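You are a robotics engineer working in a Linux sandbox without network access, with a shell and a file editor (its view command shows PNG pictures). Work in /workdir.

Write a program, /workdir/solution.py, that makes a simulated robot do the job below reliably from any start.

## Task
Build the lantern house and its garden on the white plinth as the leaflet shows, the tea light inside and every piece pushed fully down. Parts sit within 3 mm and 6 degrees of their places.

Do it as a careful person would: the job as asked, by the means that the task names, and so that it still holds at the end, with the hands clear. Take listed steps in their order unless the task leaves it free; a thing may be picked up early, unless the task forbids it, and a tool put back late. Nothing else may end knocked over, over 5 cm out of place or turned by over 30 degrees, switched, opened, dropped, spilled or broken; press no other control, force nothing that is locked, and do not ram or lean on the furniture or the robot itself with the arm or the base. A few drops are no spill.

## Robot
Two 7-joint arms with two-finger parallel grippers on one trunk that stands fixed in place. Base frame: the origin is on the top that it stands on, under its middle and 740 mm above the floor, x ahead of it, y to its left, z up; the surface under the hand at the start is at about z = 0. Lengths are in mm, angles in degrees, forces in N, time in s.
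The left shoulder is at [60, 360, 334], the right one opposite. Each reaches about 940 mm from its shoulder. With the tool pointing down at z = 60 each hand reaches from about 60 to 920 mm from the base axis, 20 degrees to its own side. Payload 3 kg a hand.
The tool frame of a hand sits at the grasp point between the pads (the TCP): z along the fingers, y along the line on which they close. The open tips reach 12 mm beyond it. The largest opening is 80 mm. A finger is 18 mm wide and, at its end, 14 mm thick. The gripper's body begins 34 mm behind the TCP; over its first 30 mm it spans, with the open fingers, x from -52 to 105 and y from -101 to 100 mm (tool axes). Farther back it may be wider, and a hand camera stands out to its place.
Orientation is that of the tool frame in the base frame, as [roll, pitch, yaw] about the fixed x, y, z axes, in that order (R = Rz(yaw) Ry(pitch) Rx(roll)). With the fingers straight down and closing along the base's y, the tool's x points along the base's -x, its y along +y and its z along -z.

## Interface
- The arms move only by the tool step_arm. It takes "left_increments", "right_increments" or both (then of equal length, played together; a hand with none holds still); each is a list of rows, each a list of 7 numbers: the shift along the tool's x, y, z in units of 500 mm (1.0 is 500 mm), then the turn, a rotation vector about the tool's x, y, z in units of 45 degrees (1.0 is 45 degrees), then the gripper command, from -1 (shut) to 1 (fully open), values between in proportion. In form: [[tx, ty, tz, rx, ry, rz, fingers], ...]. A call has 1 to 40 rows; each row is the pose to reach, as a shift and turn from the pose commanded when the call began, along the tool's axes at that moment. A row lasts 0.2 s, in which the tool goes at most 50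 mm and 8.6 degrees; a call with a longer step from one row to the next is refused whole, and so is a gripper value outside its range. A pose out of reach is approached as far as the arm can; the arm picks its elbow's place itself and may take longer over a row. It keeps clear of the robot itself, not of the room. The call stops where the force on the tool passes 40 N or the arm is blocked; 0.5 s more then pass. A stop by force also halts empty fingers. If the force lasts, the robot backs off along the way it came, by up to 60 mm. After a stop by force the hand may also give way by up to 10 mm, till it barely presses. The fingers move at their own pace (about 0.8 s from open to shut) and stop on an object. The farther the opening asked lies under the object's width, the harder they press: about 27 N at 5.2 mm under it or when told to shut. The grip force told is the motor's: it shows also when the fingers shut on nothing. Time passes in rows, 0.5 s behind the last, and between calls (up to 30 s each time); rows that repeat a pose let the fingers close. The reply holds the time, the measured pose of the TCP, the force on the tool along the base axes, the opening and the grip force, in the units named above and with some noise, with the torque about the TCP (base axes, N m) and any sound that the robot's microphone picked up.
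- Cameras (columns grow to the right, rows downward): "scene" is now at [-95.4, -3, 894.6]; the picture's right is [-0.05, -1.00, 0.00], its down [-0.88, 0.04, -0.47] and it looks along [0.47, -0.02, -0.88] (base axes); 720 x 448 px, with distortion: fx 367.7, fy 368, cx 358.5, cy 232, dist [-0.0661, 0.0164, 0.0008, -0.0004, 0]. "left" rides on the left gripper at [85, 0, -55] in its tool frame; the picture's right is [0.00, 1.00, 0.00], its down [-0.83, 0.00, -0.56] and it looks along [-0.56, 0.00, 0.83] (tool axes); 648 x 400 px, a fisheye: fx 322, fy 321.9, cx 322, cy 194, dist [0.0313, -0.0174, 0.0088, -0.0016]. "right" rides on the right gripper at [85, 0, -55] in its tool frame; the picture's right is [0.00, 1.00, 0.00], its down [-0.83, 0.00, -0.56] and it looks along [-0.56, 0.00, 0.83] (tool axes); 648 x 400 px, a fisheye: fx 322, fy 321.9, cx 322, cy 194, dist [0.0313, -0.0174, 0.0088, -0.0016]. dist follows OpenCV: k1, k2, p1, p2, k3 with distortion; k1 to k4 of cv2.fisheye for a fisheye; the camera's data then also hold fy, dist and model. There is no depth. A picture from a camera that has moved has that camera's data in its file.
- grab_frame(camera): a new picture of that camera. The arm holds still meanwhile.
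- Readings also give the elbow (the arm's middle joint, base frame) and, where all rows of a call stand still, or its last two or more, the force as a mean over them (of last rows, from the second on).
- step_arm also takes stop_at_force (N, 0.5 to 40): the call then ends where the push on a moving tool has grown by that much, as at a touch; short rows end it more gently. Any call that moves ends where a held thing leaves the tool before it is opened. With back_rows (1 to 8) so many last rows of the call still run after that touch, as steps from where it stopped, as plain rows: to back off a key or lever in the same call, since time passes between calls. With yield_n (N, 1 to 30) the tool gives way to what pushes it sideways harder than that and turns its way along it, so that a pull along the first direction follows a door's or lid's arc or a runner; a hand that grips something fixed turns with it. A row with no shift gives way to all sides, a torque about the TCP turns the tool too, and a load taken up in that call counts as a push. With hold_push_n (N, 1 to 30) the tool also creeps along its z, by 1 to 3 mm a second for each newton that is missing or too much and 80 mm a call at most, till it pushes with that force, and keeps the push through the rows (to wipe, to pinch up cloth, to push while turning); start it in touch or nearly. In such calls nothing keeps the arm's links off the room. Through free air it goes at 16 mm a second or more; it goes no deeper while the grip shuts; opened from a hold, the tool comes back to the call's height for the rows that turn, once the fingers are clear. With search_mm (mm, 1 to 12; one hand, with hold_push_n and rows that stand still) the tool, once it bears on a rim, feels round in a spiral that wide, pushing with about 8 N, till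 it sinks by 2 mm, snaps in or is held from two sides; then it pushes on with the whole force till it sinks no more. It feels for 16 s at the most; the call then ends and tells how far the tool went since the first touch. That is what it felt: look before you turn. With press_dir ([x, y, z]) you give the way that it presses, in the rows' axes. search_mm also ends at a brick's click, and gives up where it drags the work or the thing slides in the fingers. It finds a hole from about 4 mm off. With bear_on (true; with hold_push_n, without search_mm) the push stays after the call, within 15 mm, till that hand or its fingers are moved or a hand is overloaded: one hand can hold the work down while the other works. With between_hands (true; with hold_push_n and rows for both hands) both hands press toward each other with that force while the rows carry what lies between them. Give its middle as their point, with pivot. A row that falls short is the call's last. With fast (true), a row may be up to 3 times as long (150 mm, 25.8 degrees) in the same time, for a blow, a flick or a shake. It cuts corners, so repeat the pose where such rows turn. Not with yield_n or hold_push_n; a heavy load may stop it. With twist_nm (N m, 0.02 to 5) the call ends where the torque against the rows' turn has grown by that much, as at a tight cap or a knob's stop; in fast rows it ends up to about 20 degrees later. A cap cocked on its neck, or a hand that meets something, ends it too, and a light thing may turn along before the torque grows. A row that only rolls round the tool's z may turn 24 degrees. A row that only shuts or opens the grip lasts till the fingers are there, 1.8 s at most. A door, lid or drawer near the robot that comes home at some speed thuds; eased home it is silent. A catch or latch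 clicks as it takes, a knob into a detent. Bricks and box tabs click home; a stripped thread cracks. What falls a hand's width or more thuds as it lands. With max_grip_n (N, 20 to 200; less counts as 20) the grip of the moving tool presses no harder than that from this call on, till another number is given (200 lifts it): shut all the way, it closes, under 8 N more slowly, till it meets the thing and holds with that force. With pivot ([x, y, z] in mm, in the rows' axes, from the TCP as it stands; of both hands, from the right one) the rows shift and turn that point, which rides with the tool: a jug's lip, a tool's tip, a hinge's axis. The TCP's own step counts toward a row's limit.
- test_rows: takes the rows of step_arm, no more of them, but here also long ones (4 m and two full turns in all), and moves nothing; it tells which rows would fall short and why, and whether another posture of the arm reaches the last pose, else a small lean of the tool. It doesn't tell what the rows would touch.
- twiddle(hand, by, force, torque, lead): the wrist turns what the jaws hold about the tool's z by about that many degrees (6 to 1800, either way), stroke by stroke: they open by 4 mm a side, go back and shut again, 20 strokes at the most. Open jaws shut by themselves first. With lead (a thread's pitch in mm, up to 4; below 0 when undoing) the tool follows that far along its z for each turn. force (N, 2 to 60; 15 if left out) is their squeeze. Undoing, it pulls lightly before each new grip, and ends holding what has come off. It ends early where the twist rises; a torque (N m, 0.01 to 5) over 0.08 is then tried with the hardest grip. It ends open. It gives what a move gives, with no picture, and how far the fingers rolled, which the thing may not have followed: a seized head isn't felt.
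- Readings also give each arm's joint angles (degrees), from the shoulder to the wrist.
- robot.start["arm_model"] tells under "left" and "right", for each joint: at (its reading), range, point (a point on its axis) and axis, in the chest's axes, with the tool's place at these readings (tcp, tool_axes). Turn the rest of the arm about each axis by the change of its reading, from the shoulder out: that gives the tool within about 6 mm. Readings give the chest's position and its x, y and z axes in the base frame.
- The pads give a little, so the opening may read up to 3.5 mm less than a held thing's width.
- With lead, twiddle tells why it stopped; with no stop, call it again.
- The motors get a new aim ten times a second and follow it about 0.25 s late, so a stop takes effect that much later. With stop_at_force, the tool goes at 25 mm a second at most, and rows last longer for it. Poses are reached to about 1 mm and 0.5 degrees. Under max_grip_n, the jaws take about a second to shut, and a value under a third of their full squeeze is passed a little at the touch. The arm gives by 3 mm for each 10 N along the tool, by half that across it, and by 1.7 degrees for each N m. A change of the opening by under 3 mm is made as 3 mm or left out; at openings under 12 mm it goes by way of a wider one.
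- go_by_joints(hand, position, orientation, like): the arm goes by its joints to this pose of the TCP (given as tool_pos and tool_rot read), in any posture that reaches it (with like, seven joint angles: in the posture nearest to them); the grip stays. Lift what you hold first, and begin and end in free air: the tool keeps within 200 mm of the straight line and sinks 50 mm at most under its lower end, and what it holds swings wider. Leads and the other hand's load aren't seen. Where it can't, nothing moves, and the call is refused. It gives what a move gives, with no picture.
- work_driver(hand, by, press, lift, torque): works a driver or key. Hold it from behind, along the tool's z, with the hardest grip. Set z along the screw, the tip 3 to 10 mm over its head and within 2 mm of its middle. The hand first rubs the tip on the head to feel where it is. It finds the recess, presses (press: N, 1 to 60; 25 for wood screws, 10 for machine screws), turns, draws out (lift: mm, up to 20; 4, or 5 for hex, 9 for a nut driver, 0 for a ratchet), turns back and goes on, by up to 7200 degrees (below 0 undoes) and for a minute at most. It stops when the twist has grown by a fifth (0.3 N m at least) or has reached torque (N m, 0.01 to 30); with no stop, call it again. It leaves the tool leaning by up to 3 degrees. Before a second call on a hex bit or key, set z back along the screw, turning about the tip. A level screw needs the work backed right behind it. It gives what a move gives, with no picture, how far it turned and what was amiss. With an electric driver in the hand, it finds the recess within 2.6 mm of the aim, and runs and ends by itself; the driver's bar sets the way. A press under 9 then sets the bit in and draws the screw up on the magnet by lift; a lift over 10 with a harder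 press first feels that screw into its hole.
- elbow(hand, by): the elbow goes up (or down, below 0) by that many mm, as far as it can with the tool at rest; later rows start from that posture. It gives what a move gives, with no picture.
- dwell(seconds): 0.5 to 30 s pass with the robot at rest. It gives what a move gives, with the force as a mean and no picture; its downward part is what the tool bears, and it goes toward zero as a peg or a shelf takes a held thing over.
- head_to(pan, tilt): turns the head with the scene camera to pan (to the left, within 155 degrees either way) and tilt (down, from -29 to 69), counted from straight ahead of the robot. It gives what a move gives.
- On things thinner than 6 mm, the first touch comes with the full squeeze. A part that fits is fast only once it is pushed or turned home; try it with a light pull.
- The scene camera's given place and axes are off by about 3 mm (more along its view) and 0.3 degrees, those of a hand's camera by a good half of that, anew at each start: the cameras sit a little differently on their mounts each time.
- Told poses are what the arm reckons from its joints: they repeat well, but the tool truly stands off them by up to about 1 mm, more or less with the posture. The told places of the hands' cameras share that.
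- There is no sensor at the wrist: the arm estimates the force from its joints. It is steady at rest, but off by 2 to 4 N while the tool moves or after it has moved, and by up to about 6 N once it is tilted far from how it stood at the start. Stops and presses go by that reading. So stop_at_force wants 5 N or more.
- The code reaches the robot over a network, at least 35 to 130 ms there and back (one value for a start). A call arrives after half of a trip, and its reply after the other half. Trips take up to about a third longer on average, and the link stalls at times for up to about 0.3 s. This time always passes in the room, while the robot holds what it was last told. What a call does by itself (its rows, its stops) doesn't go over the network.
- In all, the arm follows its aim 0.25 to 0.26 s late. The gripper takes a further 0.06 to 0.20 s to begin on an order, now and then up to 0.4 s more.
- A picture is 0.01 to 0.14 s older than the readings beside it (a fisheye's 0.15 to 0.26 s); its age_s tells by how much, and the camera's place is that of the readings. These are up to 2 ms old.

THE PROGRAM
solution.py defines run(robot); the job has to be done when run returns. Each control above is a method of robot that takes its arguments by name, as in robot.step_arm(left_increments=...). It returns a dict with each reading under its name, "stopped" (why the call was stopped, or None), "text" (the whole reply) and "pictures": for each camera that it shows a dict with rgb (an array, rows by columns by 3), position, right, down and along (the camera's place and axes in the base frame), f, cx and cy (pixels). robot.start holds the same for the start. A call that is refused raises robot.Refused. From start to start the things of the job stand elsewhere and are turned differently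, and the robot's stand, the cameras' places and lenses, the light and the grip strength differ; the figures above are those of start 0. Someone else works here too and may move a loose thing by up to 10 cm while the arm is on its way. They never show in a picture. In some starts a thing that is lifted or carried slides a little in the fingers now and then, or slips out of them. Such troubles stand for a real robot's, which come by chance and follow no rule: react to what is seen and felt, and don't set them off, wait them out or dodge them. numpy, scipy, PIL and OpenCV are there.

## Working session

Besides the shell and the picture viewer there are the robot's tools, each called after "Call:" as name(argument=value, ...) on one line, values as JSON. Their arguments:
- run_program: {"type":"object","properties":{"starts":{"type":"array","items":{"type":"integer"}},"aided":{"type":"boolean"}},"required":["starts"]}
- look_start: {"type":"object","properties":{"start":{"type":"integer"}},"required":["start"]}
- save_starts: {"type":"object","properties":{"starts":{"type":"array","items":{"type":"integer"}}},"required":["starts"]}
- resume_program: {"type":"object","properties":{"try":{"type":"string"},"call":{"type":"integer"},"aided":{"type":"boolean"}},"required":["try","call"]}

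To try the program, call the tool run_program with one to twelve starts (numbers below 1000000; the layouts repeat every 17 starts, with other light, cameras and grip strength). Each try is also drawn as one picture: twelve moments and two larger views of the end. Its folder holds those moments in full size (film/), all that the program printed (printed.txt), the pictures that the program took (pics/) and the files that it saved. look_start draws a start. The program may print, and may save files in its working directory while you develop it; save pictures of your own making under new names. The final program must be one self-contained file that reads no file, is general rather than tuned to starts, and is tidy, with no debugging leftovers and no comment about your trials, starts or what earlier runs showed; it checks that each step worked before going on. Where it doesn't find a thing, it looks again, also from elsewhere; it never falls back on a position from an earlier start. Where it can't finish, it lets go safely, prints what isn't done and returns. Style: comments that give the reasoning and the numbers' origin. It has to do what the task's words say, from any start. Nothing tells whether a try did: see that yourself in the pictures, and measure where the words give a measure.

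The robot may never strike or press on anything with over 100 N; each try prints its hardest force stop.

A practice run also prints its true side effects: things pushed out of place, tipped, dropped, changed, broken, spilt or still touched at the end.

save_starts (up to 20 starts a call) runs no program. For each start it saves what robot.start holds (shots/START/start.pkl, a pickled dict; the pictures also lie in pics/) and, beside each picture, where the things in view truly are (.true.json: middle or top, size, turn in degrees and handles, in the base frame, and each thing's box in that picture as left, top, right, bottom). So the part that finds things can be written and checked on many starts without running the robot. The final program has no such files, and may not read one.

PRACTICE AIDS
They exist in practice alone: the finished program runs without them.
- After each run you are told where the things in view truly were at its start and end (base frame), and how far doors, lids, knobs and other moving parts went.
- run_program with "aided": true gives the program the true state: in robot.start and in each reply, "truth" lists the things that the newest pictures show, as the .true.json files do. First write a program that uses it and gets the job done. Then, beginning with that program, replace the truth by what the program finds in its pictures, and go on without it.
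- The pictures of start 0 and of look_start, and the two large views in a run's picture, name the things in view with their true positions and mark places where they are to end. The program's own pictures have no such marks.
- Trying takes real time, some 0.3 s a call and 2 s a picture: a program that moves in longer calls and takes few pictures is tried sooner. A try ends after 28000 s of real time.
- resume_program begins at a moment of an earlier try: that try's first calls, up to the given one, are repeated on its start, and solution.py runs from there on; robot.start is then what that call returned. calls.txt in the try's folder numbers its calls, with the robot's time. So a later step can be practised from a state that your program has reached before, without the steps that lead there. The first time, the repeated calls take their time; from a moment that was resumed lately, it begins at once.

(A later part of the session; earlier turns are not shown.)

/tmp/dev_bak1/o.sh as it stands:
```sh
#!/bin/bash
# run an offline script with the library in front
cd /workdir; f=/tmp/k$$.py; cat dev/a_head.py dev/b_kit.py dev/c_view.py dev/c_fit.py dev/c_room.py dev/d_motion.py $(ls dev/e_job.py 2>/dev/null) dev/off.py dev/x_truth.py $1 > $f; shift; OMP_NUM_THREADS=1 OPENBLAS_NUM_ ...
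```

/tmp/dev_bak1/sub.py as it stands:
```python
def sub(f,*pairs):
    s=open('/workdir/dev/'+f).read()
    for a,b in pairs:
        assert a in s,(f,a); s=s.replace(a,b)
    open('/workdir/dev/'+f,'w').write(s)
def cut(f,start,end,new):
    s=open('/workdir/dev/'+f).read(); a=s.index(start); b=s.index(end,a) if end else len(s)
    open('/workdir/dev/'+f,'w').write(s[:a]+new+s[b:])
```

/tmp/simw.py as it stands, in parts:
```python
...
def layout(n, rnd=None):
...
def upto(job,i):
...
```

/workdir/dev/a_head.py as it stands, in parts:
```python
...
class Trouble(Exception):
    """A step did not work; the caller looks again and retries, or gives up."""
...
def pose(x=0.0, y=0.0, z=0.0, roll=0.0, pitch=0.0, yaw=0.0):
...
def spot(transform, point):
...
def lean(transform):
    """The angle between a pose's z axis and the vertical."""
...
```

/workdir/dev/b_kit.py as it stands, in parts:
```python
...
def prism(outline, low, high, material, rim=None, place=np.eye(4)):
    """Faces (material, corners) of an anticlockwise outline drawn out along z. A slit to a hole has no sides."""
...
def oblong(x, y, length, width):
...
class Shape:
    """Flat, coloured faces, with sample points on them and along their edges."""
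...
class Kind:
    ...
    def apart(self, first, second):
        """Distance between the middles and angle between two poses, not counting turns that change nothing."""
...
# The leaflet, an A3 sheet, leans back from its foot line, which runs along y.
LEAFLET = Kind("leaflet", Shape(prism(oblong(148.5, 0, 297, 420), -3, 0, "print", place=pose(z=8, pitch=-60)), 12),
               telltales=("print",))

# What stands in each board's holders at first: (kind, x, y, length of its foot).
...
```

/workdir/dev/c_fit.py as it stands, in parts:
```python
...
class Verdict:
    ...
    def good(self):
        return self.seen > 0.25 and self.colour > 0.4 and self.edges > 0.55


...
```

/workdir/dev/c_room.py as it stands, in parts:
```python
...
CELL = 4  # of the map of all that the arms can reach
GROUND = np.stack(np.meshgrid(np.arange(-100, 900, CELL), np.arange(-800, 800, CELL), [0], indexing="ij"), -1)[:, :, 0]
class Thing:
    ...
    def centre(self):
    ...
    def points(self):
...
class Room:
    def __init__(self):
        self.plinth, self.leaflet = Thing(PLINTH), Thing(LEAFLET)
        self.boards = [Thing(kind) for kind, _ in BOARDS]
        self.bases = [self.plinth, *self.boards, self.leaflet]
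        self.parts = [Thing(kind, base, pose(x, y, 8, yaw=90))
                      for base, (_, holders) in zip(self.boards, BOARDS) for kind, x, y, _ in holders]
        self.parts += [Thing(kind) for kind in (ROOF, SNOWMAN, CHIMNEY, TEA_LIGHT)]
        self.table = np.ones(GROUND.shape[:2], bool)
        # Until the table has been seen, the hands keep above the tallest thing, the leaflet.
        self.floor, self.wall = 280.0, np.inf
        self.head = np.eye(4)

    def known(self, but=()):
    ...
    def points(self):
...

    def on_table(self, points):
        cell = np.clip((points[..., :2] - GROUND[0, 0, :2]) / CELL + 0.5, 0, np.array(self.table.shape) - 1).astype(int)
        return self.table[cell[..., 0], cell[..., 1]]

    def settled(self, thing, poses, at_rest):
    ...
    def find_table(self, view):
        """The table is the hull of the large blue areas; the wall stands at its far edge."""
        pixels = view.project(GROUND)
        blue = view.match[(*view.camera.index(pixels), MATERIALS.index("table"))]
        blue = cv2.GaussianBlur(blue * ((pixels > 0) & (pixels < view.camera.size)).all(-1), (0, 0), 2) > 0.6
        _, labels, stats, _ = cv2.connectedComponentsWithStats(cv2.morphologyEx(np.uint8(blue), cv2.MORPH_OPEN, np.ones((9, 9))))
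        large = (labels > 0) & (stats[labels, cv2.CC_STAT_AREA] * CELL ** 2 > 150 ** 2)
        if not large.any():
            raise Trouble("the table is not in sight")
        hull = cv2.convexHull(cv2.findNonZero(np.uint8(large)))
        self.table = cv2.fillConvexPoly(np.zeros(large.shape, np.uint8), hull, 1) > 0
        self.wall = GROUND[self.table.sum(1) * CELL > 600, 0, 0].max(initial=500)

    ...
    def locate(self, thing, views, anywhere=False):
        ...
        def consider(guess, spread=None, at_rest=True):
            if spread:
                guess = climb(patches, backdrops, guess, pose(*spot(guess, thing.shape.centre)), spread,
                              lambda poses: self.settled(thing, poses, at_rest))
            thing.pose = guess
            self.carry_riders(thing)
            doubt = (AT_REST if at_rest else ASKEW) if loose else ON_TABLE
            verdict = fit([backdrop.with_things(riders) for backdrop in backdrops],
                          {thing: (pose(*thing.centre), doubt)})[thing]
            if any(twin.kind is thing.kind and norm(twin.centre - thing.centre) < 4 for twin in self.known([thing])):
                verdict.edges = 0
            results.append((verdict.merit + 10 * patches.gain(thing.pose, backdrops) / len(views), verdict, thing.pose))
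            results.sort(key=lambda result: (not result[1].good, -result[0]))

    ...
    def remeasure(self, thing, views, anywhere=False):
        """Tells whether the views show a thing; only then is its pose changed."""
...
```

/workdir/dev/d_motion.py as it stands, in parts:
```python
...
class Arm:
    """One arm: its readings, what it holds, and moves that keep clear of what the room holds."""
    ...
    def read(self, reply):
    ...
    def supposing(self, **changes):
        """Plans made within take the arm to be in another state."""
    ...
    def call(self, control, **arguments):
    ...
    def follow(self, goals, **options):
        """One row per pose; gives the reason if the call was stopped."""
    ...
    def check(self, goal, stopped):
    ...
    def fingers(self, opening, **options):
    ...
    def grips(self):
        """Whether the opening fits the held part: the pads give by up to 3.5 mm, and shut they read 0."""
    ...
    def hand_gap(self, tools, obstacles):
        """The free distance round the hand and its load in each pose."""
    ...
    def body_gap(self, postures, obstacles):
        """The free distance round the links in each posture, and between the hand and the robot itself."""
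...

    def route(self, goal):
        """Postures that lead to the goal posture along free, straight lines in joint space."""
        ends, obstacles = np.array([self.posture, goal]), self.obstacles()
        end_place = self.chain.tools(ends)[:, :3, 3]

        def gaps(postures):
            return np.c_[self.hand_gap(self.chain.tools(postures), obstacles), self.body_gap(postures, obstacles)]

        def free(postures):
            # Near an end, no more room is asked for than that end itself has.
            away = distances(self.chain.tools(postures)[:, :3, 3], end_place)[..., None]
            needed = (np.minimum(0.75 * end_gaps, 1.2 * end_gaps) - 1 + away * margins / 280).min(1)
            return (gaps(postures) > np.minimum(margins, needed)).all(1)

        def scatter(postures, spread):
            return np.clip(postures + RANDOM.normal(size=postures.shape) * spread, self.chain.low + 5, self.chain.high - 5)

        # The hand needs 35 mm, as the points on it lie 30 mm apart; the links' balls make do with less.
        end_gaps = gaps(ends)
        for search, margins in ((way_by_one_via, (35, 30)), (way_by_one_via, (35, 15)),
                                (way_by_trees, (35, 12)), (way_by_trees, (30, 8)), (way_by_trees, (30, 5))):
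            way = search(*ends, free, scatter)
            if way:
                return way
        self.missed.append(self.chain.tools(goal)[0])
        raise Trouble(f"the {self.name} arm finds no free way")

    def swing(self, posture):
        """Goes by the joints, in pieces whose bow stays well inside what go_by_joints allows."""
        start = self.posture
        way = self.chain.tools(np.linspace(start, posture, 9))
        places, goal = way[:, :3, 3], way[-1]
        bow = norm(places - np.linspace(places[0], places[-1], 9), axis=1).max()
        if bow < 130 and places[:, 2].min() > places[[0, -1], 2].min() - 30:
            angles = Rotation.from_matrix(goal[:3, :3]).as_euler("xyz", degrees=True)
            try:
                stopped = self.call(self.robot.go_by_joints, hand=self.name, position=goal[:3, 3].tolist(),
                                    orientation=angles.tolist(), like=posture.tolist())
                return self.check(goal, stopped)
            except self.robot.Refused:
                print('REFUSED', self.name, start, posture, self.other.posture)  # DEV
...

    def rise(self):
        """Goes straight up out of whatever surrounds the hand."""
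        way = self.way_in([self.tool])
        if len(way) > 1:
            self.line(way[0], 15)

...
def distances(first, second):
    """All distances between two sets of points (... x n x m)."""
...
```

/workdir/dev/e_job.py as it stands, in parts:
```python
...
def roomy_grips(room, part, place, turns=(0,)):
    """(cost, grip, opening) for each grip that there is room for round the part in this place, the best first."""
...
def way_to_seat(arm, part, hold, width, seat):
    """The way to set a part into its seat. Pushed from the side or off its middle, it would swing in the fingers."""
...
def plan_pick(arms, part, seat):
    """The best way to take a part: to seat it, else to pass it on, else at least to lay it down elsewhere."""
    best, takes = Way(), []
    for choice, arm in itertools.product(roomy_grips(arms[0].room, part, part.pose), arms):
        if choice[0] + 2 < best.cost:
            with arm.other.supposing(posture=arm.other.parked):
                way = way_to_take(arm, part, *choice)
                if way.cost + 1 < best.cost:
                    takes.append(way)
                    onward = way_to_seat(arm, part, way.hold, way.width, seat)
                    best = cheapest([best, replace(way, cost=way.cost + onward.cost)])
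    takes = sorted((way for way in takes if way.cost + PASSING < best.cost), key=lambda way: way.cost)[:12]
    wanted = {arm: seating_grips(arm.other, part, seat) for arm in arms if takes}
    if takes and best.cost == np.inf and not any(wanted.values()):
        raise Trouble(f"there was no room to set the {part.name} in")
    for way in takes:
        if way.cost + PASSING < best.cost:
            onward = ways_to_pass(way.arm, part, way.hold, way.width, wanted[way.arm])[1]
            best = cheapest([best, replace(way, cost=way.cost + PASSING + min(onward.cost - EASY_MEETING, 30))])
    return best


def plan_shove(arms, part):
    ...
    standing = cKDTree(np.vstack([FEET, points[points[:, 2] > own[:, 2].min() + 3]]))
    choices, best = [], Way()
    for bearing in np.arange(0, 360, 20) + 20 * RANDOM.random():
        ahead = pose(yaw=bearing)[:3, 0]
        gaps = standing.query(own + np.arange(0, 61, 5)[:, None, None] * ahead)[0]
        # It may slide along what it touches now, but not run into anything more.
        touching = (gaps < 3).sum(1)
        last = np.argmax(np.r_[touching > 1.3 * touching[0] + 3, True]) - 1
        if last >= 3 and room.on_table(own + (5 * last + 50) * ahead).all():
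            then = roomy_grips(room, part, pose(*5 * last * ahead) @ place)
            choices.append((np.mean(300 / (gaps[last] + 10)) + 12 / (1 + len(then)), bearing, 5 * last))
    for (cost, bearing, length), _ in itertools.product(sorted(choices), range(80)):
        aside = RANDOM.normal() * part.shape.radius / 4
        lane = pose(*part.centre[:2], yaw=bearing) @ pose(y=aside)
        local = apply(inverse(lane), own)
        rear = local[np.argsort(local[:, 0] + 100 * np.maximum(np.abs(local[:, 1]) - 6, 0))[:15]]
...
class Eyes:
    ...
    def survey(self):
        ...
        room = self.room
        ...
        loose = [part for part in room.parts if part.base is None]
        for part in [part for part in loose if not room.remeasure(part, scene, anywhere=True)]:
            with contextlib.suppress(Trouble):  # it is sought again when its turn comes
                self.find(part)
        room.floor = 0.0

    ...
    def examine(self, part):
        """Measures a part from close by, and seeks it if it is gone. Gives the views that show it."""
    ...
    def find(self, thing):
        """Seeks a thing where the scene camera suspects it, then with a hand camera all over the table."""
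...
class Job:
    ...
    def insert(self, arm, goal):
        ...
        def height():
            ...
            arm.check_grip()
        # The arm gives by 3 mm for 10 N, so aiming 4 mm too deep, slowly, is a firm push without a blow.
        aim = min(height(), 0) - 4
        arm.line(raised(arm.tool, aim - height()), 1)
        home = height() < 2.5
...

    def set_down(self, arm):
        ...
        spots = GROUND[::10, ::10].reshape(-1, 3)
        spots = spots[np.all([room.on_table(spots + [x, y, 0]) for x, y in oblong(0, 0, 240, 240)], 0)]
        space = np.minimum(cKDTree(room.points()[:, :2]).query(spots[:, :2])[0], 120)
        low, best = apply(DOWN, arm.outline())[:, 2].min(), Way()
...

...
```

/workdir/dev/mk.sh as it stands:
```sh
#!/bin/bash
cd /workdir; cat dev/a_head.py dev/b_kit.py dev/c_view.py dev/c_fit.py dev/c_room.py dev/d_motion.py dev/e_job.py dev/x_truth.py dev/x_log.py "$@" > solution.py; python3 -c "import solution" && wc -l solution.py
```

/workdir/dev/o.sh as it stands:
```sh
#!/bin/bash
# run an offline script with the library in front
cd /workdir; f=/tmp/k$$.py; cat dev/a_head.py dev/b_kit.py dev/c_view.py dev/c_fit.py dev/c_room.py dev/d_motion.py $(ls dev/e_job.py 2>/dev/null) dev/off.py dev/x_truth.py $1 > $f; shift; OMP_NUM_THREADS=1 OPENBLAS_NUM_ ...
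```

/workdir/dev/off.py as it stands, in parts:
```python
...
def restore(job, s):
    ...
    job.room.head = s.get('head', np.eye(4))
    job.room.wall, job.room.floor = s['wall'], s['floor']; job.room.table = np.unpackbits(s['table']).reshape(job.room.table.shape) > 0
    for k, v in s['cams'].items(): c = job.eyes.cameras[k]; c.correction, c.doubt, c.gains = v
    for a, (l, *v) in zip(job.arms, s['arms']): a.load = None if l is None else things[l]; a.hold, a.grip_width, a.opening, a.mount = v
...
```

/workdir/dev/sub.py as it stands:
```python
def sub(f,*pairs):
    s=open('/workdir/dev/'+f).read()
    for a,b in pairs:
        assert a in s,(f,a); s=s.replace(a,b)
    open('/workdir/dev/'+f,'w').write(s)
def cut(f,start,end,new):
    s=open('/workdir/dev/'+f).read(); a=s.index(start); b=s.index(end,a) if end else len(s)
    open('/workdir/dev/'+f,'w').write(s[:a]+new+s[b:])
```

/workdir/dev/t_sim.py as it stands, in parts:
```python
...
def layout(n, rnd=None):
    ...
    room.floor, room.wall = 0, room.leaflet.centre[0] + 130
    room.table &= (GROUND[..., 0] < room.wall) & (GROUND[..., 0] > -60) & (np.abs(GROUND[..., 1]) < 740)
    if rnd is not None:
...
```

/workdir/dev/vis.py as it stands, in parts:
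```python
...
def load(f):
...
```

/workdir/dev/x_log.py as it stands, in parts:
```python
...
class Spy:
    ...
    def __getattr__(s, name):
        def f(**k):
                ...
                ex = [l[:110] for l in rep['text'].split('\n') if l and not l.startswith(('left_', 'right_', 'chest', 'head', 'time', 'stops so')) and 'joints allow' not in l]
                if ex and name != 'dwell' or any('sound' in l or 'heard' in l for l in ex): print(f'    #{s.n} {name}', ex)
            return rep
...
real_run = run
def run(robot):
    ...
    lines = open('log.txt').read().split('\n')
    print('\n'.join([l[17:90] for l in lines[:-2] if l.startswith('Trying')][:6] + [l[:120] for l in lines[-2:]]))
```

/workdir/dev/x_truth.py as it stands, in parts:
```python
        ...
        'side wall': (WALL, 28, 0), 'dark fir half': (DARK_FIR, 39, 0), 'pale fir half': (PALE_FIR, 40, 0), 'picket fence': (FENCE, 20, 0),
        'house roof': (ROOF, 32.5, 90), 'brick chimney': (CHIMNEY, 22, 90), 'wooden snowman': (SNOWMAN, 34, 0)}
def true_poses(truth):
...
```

```bash
cd /workdir; cat > /tmp/ed.py <<'E'
from sub import *
sub('c_fit.py',('''        return self.seen > 0.25 and self.colour > 0.4 and self.edges > 0.55
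''','''        """Gloss or shade can spoil most of a face's colour, so very clear edges make up for that."""
        return self.seen > 0.25 and self.edges > 0.55 and self.colour > (0.2 if self.edges > 0.8 else 0.4)
'''))
sub('c_room.py',
('''        self.table = np.ones(GROUND.shape[:2], bool)
''','''        self.table = np.ones(GROUND.shape[:2], bool)
        self.inland = np.ones(GROUND.shape[:2])  # how far each cell lies within the table's edge
'''),
('''    def on_table(self, points):
        cell = np.clip((points[..., :2] - GROUND[0, 0, :2]) / CELL + 0.5, 0, np.array(self.table.shape) - 1).astype(int)
        return self.table[cell[..., 0], cell[..., 1]]
''','''    def from_edge(self, points):
        cell = np.clip((points[..., :2] - GROUND[0, 0, :2]) / CELL + 0.5, 0, np.array(self.table.shape) - 1).astype(int)
        return self.inland[cell[..., 0], cell[..., 1]]

    def on_table(self, points):
        return self.from_edge(points) > 0

    def possible(self, thing):
        """False where a thing would lie in its twin, or behind the leaflet, whose print shows the parts too."""
        if thing in self.parts and self.leaflet.pose is not None:
            _, y, z = spot(inverse(self.leaflet.pose @ SHEET), thing.centre)
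            if abs(y) < 210 and z < 0:
                return False
        return all(twin.kind is not thing.kind or norm(twin.centre - thing.centre) > 4 for twin in self.known([thing]))
'''),
('''        self.wall = GROUND[''','''        self.inland = CELL * cv2.distanceTransform(np.pad(np.uint8(self.table), 1), cv2.DIST_L2, 5)[1:-1, 1:-1]
        self.wall = GROUND['''),
('''            if any(twin.kind is thing.kind and norm(twin.centre - thing.centre) < 4 for twin in self.known([thing])):
''','''            if not self.possible(thing):
'''))
sub('b_kit.py',('''LEAFLET = Kind("leaflet", Shape(prism(oblong(148.5, 0, 297, 420), -3, 0, "print", place=pose(z=8, pitch=-60)), 12),
               telltales=("print",))
''','''SHEET = pose(z=8, pitch=-60)
LEAFLET = Kind("leaflet", Shape(prism(oblong(148.5, 0, 297, 420), -3, 0, "print", place=SHEET), 12),
               telltales=("print",))
'''))
cut('d_motion.py','    def route(self, goal):','    def rise(self):','''    def route(self, goal):
        """Postures that lead to the goal posture along free, straight lines in joint space."""
        chain, ends, obstacles = self.chain, np.array([self.posture, goal]), self.obstacles()
        end_place = chain.tools(ends)[:, :3, 3]

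        def gaps(postures):
            """The room round the hand and round the links, and how safe a place it is to lose a part in."""
            tools = chain.tools(postures)
            safety = np.minimum(self.room.from_edge(tools[:, :3, 3]), 550 - tools[:, 2, 3])
            return np.c_[self.hand_gap(tools, obstacles), self.body_gap(postures, obstacles),
                         np.maximum(safety, 0 if self.load else np.inf)]

        def free(postures):
            # Near an end, no more room is asked for than that end itself has.
            away = distances(chain.tools(postures)[:, :3, 3], end_place)[..., None]
            needed = (np.minimum(0.75 * end_gaps, 1.2 * end_gaps) - 1 + away * margins / 280).min(1)
            return (gaps(postures) >= np.minimum(margins, needed)).all(1)

        def scatter(postures, spread):
            return np.clip(postures + RANDOM.normal(size=postures.shape) * spread, chain.low + 8, chain.high - 8)

        # The hand needs 35 mm, as the points on it lie 30 mm apart; the links' balls make do with less.
        # Lost at the arm's full pace, a part flies and tumbles some 200 mm, so it is carried low and off the edge.
        end_gaps = gaps(ends)
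        for search, margins in ((way_by_one_via, (35, 30, 200)), (way_by_one_via, (35, 15, 150)),
                                (way_by_trees, (35, 12, 100)), (way_by_trees, (30, 8, 0)), (way_by_trees, (30, 5, 0))):
            way = search(*ends, free, scatter)
            if way:
                return way
        self.missed.append(chain.tools(goal)[0])
        raise Trouble(f"the {self.name} arm finds no free way")

    def go(self, posture):
        goal = self.chain.tools(posture)[0]
        angles = Rotation.from_matrix(goal[:3, :3]).as_euler("xyz", degrees=True)
        return self.call(self.robot.go_by_joints, hand=self.name, position=goal[:3, 3].tolist(),
                         orientation=angles.tolist(), like=posture.tolist())

    def swing(self, posture):
        """Goes by the joints, in pieces whose bow stays well inside what go_by_joints allows.

        Gives False if the robot has taken another posture for the same pose, from which the rest may not be free.
        """
        start = self.posture
        way = self.chain.tools(np.linspace(start, posture, 9))
        places, stopped = way[:, :3, 3], "refused"
        bow = norm(places - np.linspace(places[0], places[-1], 9), axis=1).max()
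        if bow < 130 and places[:, 2].min() > places[[0, -1], 2].min() - 30:
            try:
                stopped = self.go(posture)
            except self.robot.Refused:
                print('REFUSED', self.name, start, posture, self.other.posture)  # DEV
                if np.abs(posture - start).max() < 20:  # over so short a piece, rows keep the posture too
                    stopped = self.follow(way[1:])
        if stopped == "refused":
            return self.swing((start + posture) / 2) and self.swing(posture)
        if stopped and (self.load is None or self.grips()):  # it has run into something, and backs out
            with contextlib.suppress(self.robot.Refused):
                self.go(start)
        self.check(way[-1], stopped)
        if np.abs(posture - self.posture).max() > 6: print('OFF', self.name, start, posture, self.posture)  # DEV
        return np.abs(posture - self.posture).max() < 12

    def travel(self, posture):
        goal = self.chain.tools(posture)[0]
        for _ in range(4):
            if (np.abs(posture - self.posture).max() < 0.5 or all(map(self.swing, self.route(posture)))
                    or max(apart(self.tool, goal)) < 3):
                return
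        self.missed.append(goal)
        raise Trouble(f"the {self.name} arm does not keep to its way")

''')
sub('e_job.py',
('''                    onward = way_to_seat(arm, part, way.hold, way.width, seat)
''','''                    with arm.supposing(posture=way.posture):
                        onward = way_to_seat(arm, part, way.hold, way.width, seat)
'''),
('room.on_table(own + (5 * last + 50) * ahead).all()','room.from_edge(own + 5 * last * ahead).min() > 50'),
('''        spots = spots[np.all([room.on_table(spots + [x, y, 0]) for x, y in oblong(0, 0, 240, 240)], 0)]
''','''        spots = spots[room.from_edge(spots) > 150]
'''),
('''        for part in [part for part in loose if not room.remeasure(part, scene, anywhere=True)]:
            with contextlib.suppress(Trouble):  # it is sought again when its turn comes
                self.find(part)
''','''        for part in loose:
            room.remeasure(part, scene, anywhere=True)
        # From afar one small part can pass for another, so each is checked from close by.
        for part in loose:
            with contextlib.suppress(Trouble):  # it is sought again when its turn comes
                self.examine(part)
'''),
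('''        # The arm gives by 3 mm for 10 N, so aiming 4 mm too deep, slowly, is a firm push without a blow.
        aim = min(height(), 0) - 4
''','''        # The arm gives by 3 mm for 10 N, so aiming that much too deep, slowly, is a firm push without a blow.
        aim = min(height(), 0) - 3
'''))
sub('x_log.py',("reshape(job.room.table.shape) > 0","reshape(job.room.table.shape) > 0\n    job.room.inland = CELL * cv2.distanceTransform(np.pad(np.uint8(job.room.table), 1), cv2.DIST_L2, 5)[1:-1, 1:-1]"),
("if ex and name != 'dwell' or","if ex and name != 'dwell' and 'every row is' not in ex[0] and 'as much as was asked' not in ex[0] or"))
sub('t_sim.py',("(np.abs(GROUND[..., 1]) < 740)","(np.abs(GROUND[..., 1] - room.leaflet.centre[1]) < 610)\n    room.inland = CELL * cv2.distanceTransform(np.pad(np.uint8(room.table), 1), cv2.DIST_L2, 5)[1:-1, 1:-1]"))
E
PYTHONPATH=dev python3 /tmp/ed.py; grep -n "def restore" -A8 dev/off.py | cut -c1-160; grep -h -A1 "stop_a" runs/032_*/log.txt | grep -v "^--" | python3 -c "
import sys,re,numpy as np
L=sys.stdin.read().split('\n'); R=[]
for a,b in zip(L,L[1:]):
    if 'stop_a' in a and ' {} ' in b:
        v=[[float(x) for x in m.split()] for m in re.findall(r'\[(.*?)\]',a+b)]
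        if v[0][2]>-2.5: R.append([v[0][2],v[2][2],v[3][2],np.hypot(*v[3][:2])])
R=np.array(R); print(len(R)); print(np.percentile(R,[0,5,50,95,100],axis=0).round(1).T)"
```

```text
61:def restore(job, s):
62-    things = job.room.bases + job.room.parts
63-    for t, (p, b, pl, h) in zip(things, s['things']):
64-        t.pose, t.base, t.place, t.held = p, None if b is None else things[b], pl, h
65-        if b == 0: t.place = min((st for _, st in STEPS), key=lambda st: np.abs(st - pl).max())
66-    job.room.head = s.get('head', np.eye(4))
67-    job.room.wall, job.room.floor = s['wall'], s['floor']; job.room.table = np.unpackbits(s['table']).reshape(job.room.table.shape) > 0
68-    for k, v in s['cams'].items(): c = job.eyes.cameras[k]; c.correction, c.doubt, c.gains = v
69-    for a, (l, *v) in zip(job.arms, s['arms']): a.load = None if l is None else things[l]; a.hold, a.grip_width, a.opening, a.mount = v
135
[[-1.5 -0.9 -0.3  0.2  0.4]
 [-1.1 -0.7  0.   0.7  2.6]
 [ 6.9  8.5 12.2 18.5 37.6]
 [ 0.4  0.8  2.6  4.9  9.6]]
```

Call:
save_starts(starts=[900,901,902,903,904,905,906,907,908,909,910,911,912,913,914,915,916,917,918,919])

```text
shots/900: start.pkl, pics/000_scene.true.json, pics/000_right.true.json, pics/000_left.true.json
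shots/901: start.pkl, pics/000_scene.true.json, pics/000_right.true.json, pics/000_left.true.json
shots/902: start.pkl, pics/000_scene.true.json, pics/000_right.true.json, pics/000_left.true.json
shots/903: start.pkl, pics/000_scene.true.json, pics/000_right.true.json, pics/000_left.true.json
shots/904: start.pkl, pics/000_scene.true.json, pics/000_right.true.json, pics/000_left.true.json
shots/905: start.pkl, pics/000_scene.true.json, pics/000_right.true.json, pics/000_left.true.json
shots/906: start.pkl, pics/000_scene.true.json, pics/000_right.true.json, pics/000_left.true.json
shots/907: start.pkl, pics/000_scene.true.json, pics/000_right.true.json, pics/000_left.true.json
shots/908: start.pkl, pics/000_scene.true.json, pics/000_right.true.json, pics/000_left.true.json
shots/909: start.pkl, pics/000_scene.true.json, pics/000_right.true.json, pics/000_left.true.json
shots/910: start.pkl, pics/000_scene.true.json, pics/000_right.true.json, pics/000_left.true.json
shots/911: start.pkl, pics/000_scene.true.json, pics/000_right.true.json, pics/000_left.true.json
shots/912: start.pkl, pics/000_scene.true.json, pics/000_right.true.json, pics/000_left.true.json
shots/913: start.pkl, pics/000_scene.true.json, pics/000_right.true.json, pics/000_left.true.json
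shots/914: start.pkl, pics/000_scene.true.json, pics/000_right.true.json, pics/000_left.true.json
shots/915: start.pkl, pics/000_scene.true.json, pics/000_right.true.json, pics/000_left.true.json
shots/916: start.pkl, pics/000_scene.true.json, pics/000_right.true.json, pics/000_left.true.json
shots/917: start.pkl, pics/000_scene.true.json, pics/000_right.true.json, pics/000_left.true.json
shots/918: start.pkl, pics/000_scene.true.json, pics/000_right.true.json, pics/000_left.true.json
shots/919: start.pkl, pics/000_scene.true.json, pics/000_right.true.json, pics/000_left.true.json
```

```bash
cd /workdir; PYTHONPATH=dev python3 - <<'E'
from sub import *
sub('off.py',("reshape(job.room.table.shape) > 0","reshape(job.room.table.shape) > 0\n    job.room.inland = CELL * cv2.distanceTransform(np.pad(np.uint8(job.room.table), 1), cv2.DIST_L2, 5)[1:-1, 1:-1]"))
import json,glob
for n in (0,901,918,16,900,917,1,902,919):
    T={t['name']:t for f in glob.glob(f'shots/{n}/pics/*.true.json') for t in (lambda j: j if isinstance(j,list) else j.get('things',j))(json.load(open(f)))}
    print(n,n%17,[(k.split()[-1],[round(x) for x in t['centre']],t['tilt']) for k,t in T.items() if k.split()[-1] in('plinth','light','chimney','snowman','roof')])
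print(T['brick chimney'])
E
```

```text
0 0 [('plinth', [409, 40, 11], 0), ('light', [175, 249, 19], 0), ('roof', [429, -200, 41], 0), ('chimney', [314, -252, 30], 0), ('snowman', [317, -137, 42], 0)]
901 0 [('plinth', [409, 40, 11], 0), ('light', [175, 249, 19], 0), ('roof', [429, -200, 41], 0), ('chimney', [314, -252, 30], 0), ('snowman', [317, -137, 42], 0)]
918 0 [('plinth', [409, 40, 11], 0), ('light', [175, 249, 19], 0), ('roof', [429, -200, 41], 0), ('chimney', [314, -252, 30], 0), ('snowman', [317, -137, 42], 0)]
16 16 [('plinth', [263, 27, 11], 0), ('light', [215, 238, 23], 17), ('roof', [449, -241, 41], 0), ('chimney', [334, -464, 12], 88), ('snowman', [500, -505, 13], 94)]
900 16 [('plinth', [263, 27, 11], 0), ('light', [215, 238, 23], 17), ('roof', [449, -241, 41], 0), ('chimney', [334, -464, 12], 88), ('snowman', [500, -505, 13], 94)]
917 16 [('plinth', [263, 27, 11], 0), ('light', [215, 238, 23], 17), ('roof', [449, -241, 41], 0), ('chimney', [334, -464, 12], 88), ('snowman', [500, -505, 13], 94)]
1 1 [('plinth', [293, -21, 11], 0), ('light', [218, 243, 24], 19), ('roof', [440, -260, 41], 0), ('chimney', [551, -341, 12], 88), ('snowman', [334, -150, 13], 94)]
902 1 [('plinth', [293, -21, 11], 0), ('light', [218, 243, 24], 19), ('roof', [440, -260, 41], 0), ('chimney', [551, -341, 12], 88), ('snowman', [334, -150, 13], 94)]
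919 1 [('plinth', [293, -21, 11], 0), ('light', [218, 243, 24], 19), ('roof', [440, -260, 41], 0), ('chimney', [551, -341, 12], 88), ('snowman', [334, -150, 13], 94)]
{'name': 'brick chimney', 'centre': [551.0, -341.0, 12.0], 'size': [25.0, 25.0, 44.0], 'yaw': -122.0, 'tilt': 88, 'foot_top_z': [-1.0, 25.0], 'box': [-47, 71, -18, 110]}
```

```bash
cd /workdir; cat > dev/x_drop.py <<'E'

def experiment(robot):
    """Dev only: lets parts fall on purpose, to practise finding and retaking them."""
    rnd = np.random.default_rng(int(abs(robot.start['left_tool_pos'][0] * 1e3 + robot.start['pictures']['scene']['f'] * 1e5)))
    go, fate = Arm.go, {}
    def dropping(s, posture):
        t = s.load
        if t is not None and fate.setdefault(t, rnd.random() < 0.25) and apart(s.tool, s.chain.tools(posture)[0])[0] > 60:
            fate[t] = False
            go(s, s.posture + rnd.uniform(0.05, 1) * (posture - s.posture))
            s.fingers(s.width + 25); s.follow([s.tool] * 3); s.fingers(0)
            print(f'  #{robot.n} DROP {t.name} at', s.tool[:3, 3])
            return 'dropped ' + t.name
        return go(s, posture)
    Arm.go = dropping
    real_run(robot)
E
PYTHONPATH=dev python3 - <<'E'
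from sub import *
sub('x_log.py',("[l[17:90] for l in lines[:-2] if l.startswith('Trying')][:6]","[l[17:80].replace('arm did not arrive ', '') for l in dict.fromkeys(lines[:-2]) if l.startswith('Trying')][:8]"))
E
sed '/^if __name__/,$d' dev/t_sim.py | cat - dev/t_why.py > /tmp/simw.py
(dev/o.sh dev/t_sim.py '[13,12]' > /tmp/a.txt 2>&1 & dev/o.sh dev/t_sim.py '[10,9]' > /tmp/b.txt 2>&1; wait); cat /tmp/a.txt /tmp/b.txt; dev/mk.sh dev/x_drop.py
```

```text
13 [ 247. -112.] -173 144s tea R11 sideL12 darkL11 ~ paleR52 PASS_ON PASS_ON PASS_ON pickR14 ~ snowL24 PASS_ON ~ ~ ~
12 [343. -86.] 6 82s chiminf SHOVE <there was no room to grip the chimney> chiminf SHOVE <there was no room to grip the chimney> chiminf SHOVE <there was no room to grip the chimney> FAIL pickR10 pickR12
10 [ 234. -103.] -86 101s ~ chimR10 ~ paleR13 ~ ~ ~ ~ pickR27 ~ H pickR13 ~
9 [280. 101.] -145 122s ~ ~ ~ sideL14 ~ ~ pickR14 ~ ~ pickR10 snowL19 PASS_ON ~
2352 solution.py
```

```bash
cd /workdir; cat > /tmp/t.py <<'E'
job=layout(12); t,seat=upto(job,6)
print([(p.name,p.centre.round(),round(lean(p.pose))) for p in job.room.parts[-4:]])
print(len(roomy_grips(job.room,t,t.pose)))
t.pose=pose(529,-387,8,yaw=2); print(len(roomy_grips(job.room,t,t.pose)), plan_pick(job.arms,t,seat).cost)
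E
cat /tmp/simw.py /tmp/t.py > /tmp/p1.py; dev/o.sh /tmp/p1.py
```

```text
[('roof', array([341., -64., 103.]), 0), ('snowman', array([ 544., -399.,   19.]), 65), ('chimney', array([ 516., -378.,   34.]), 30), ('tea light', array([341., -64.,  37.]), 0)]
1
15 1.322296767812182
```

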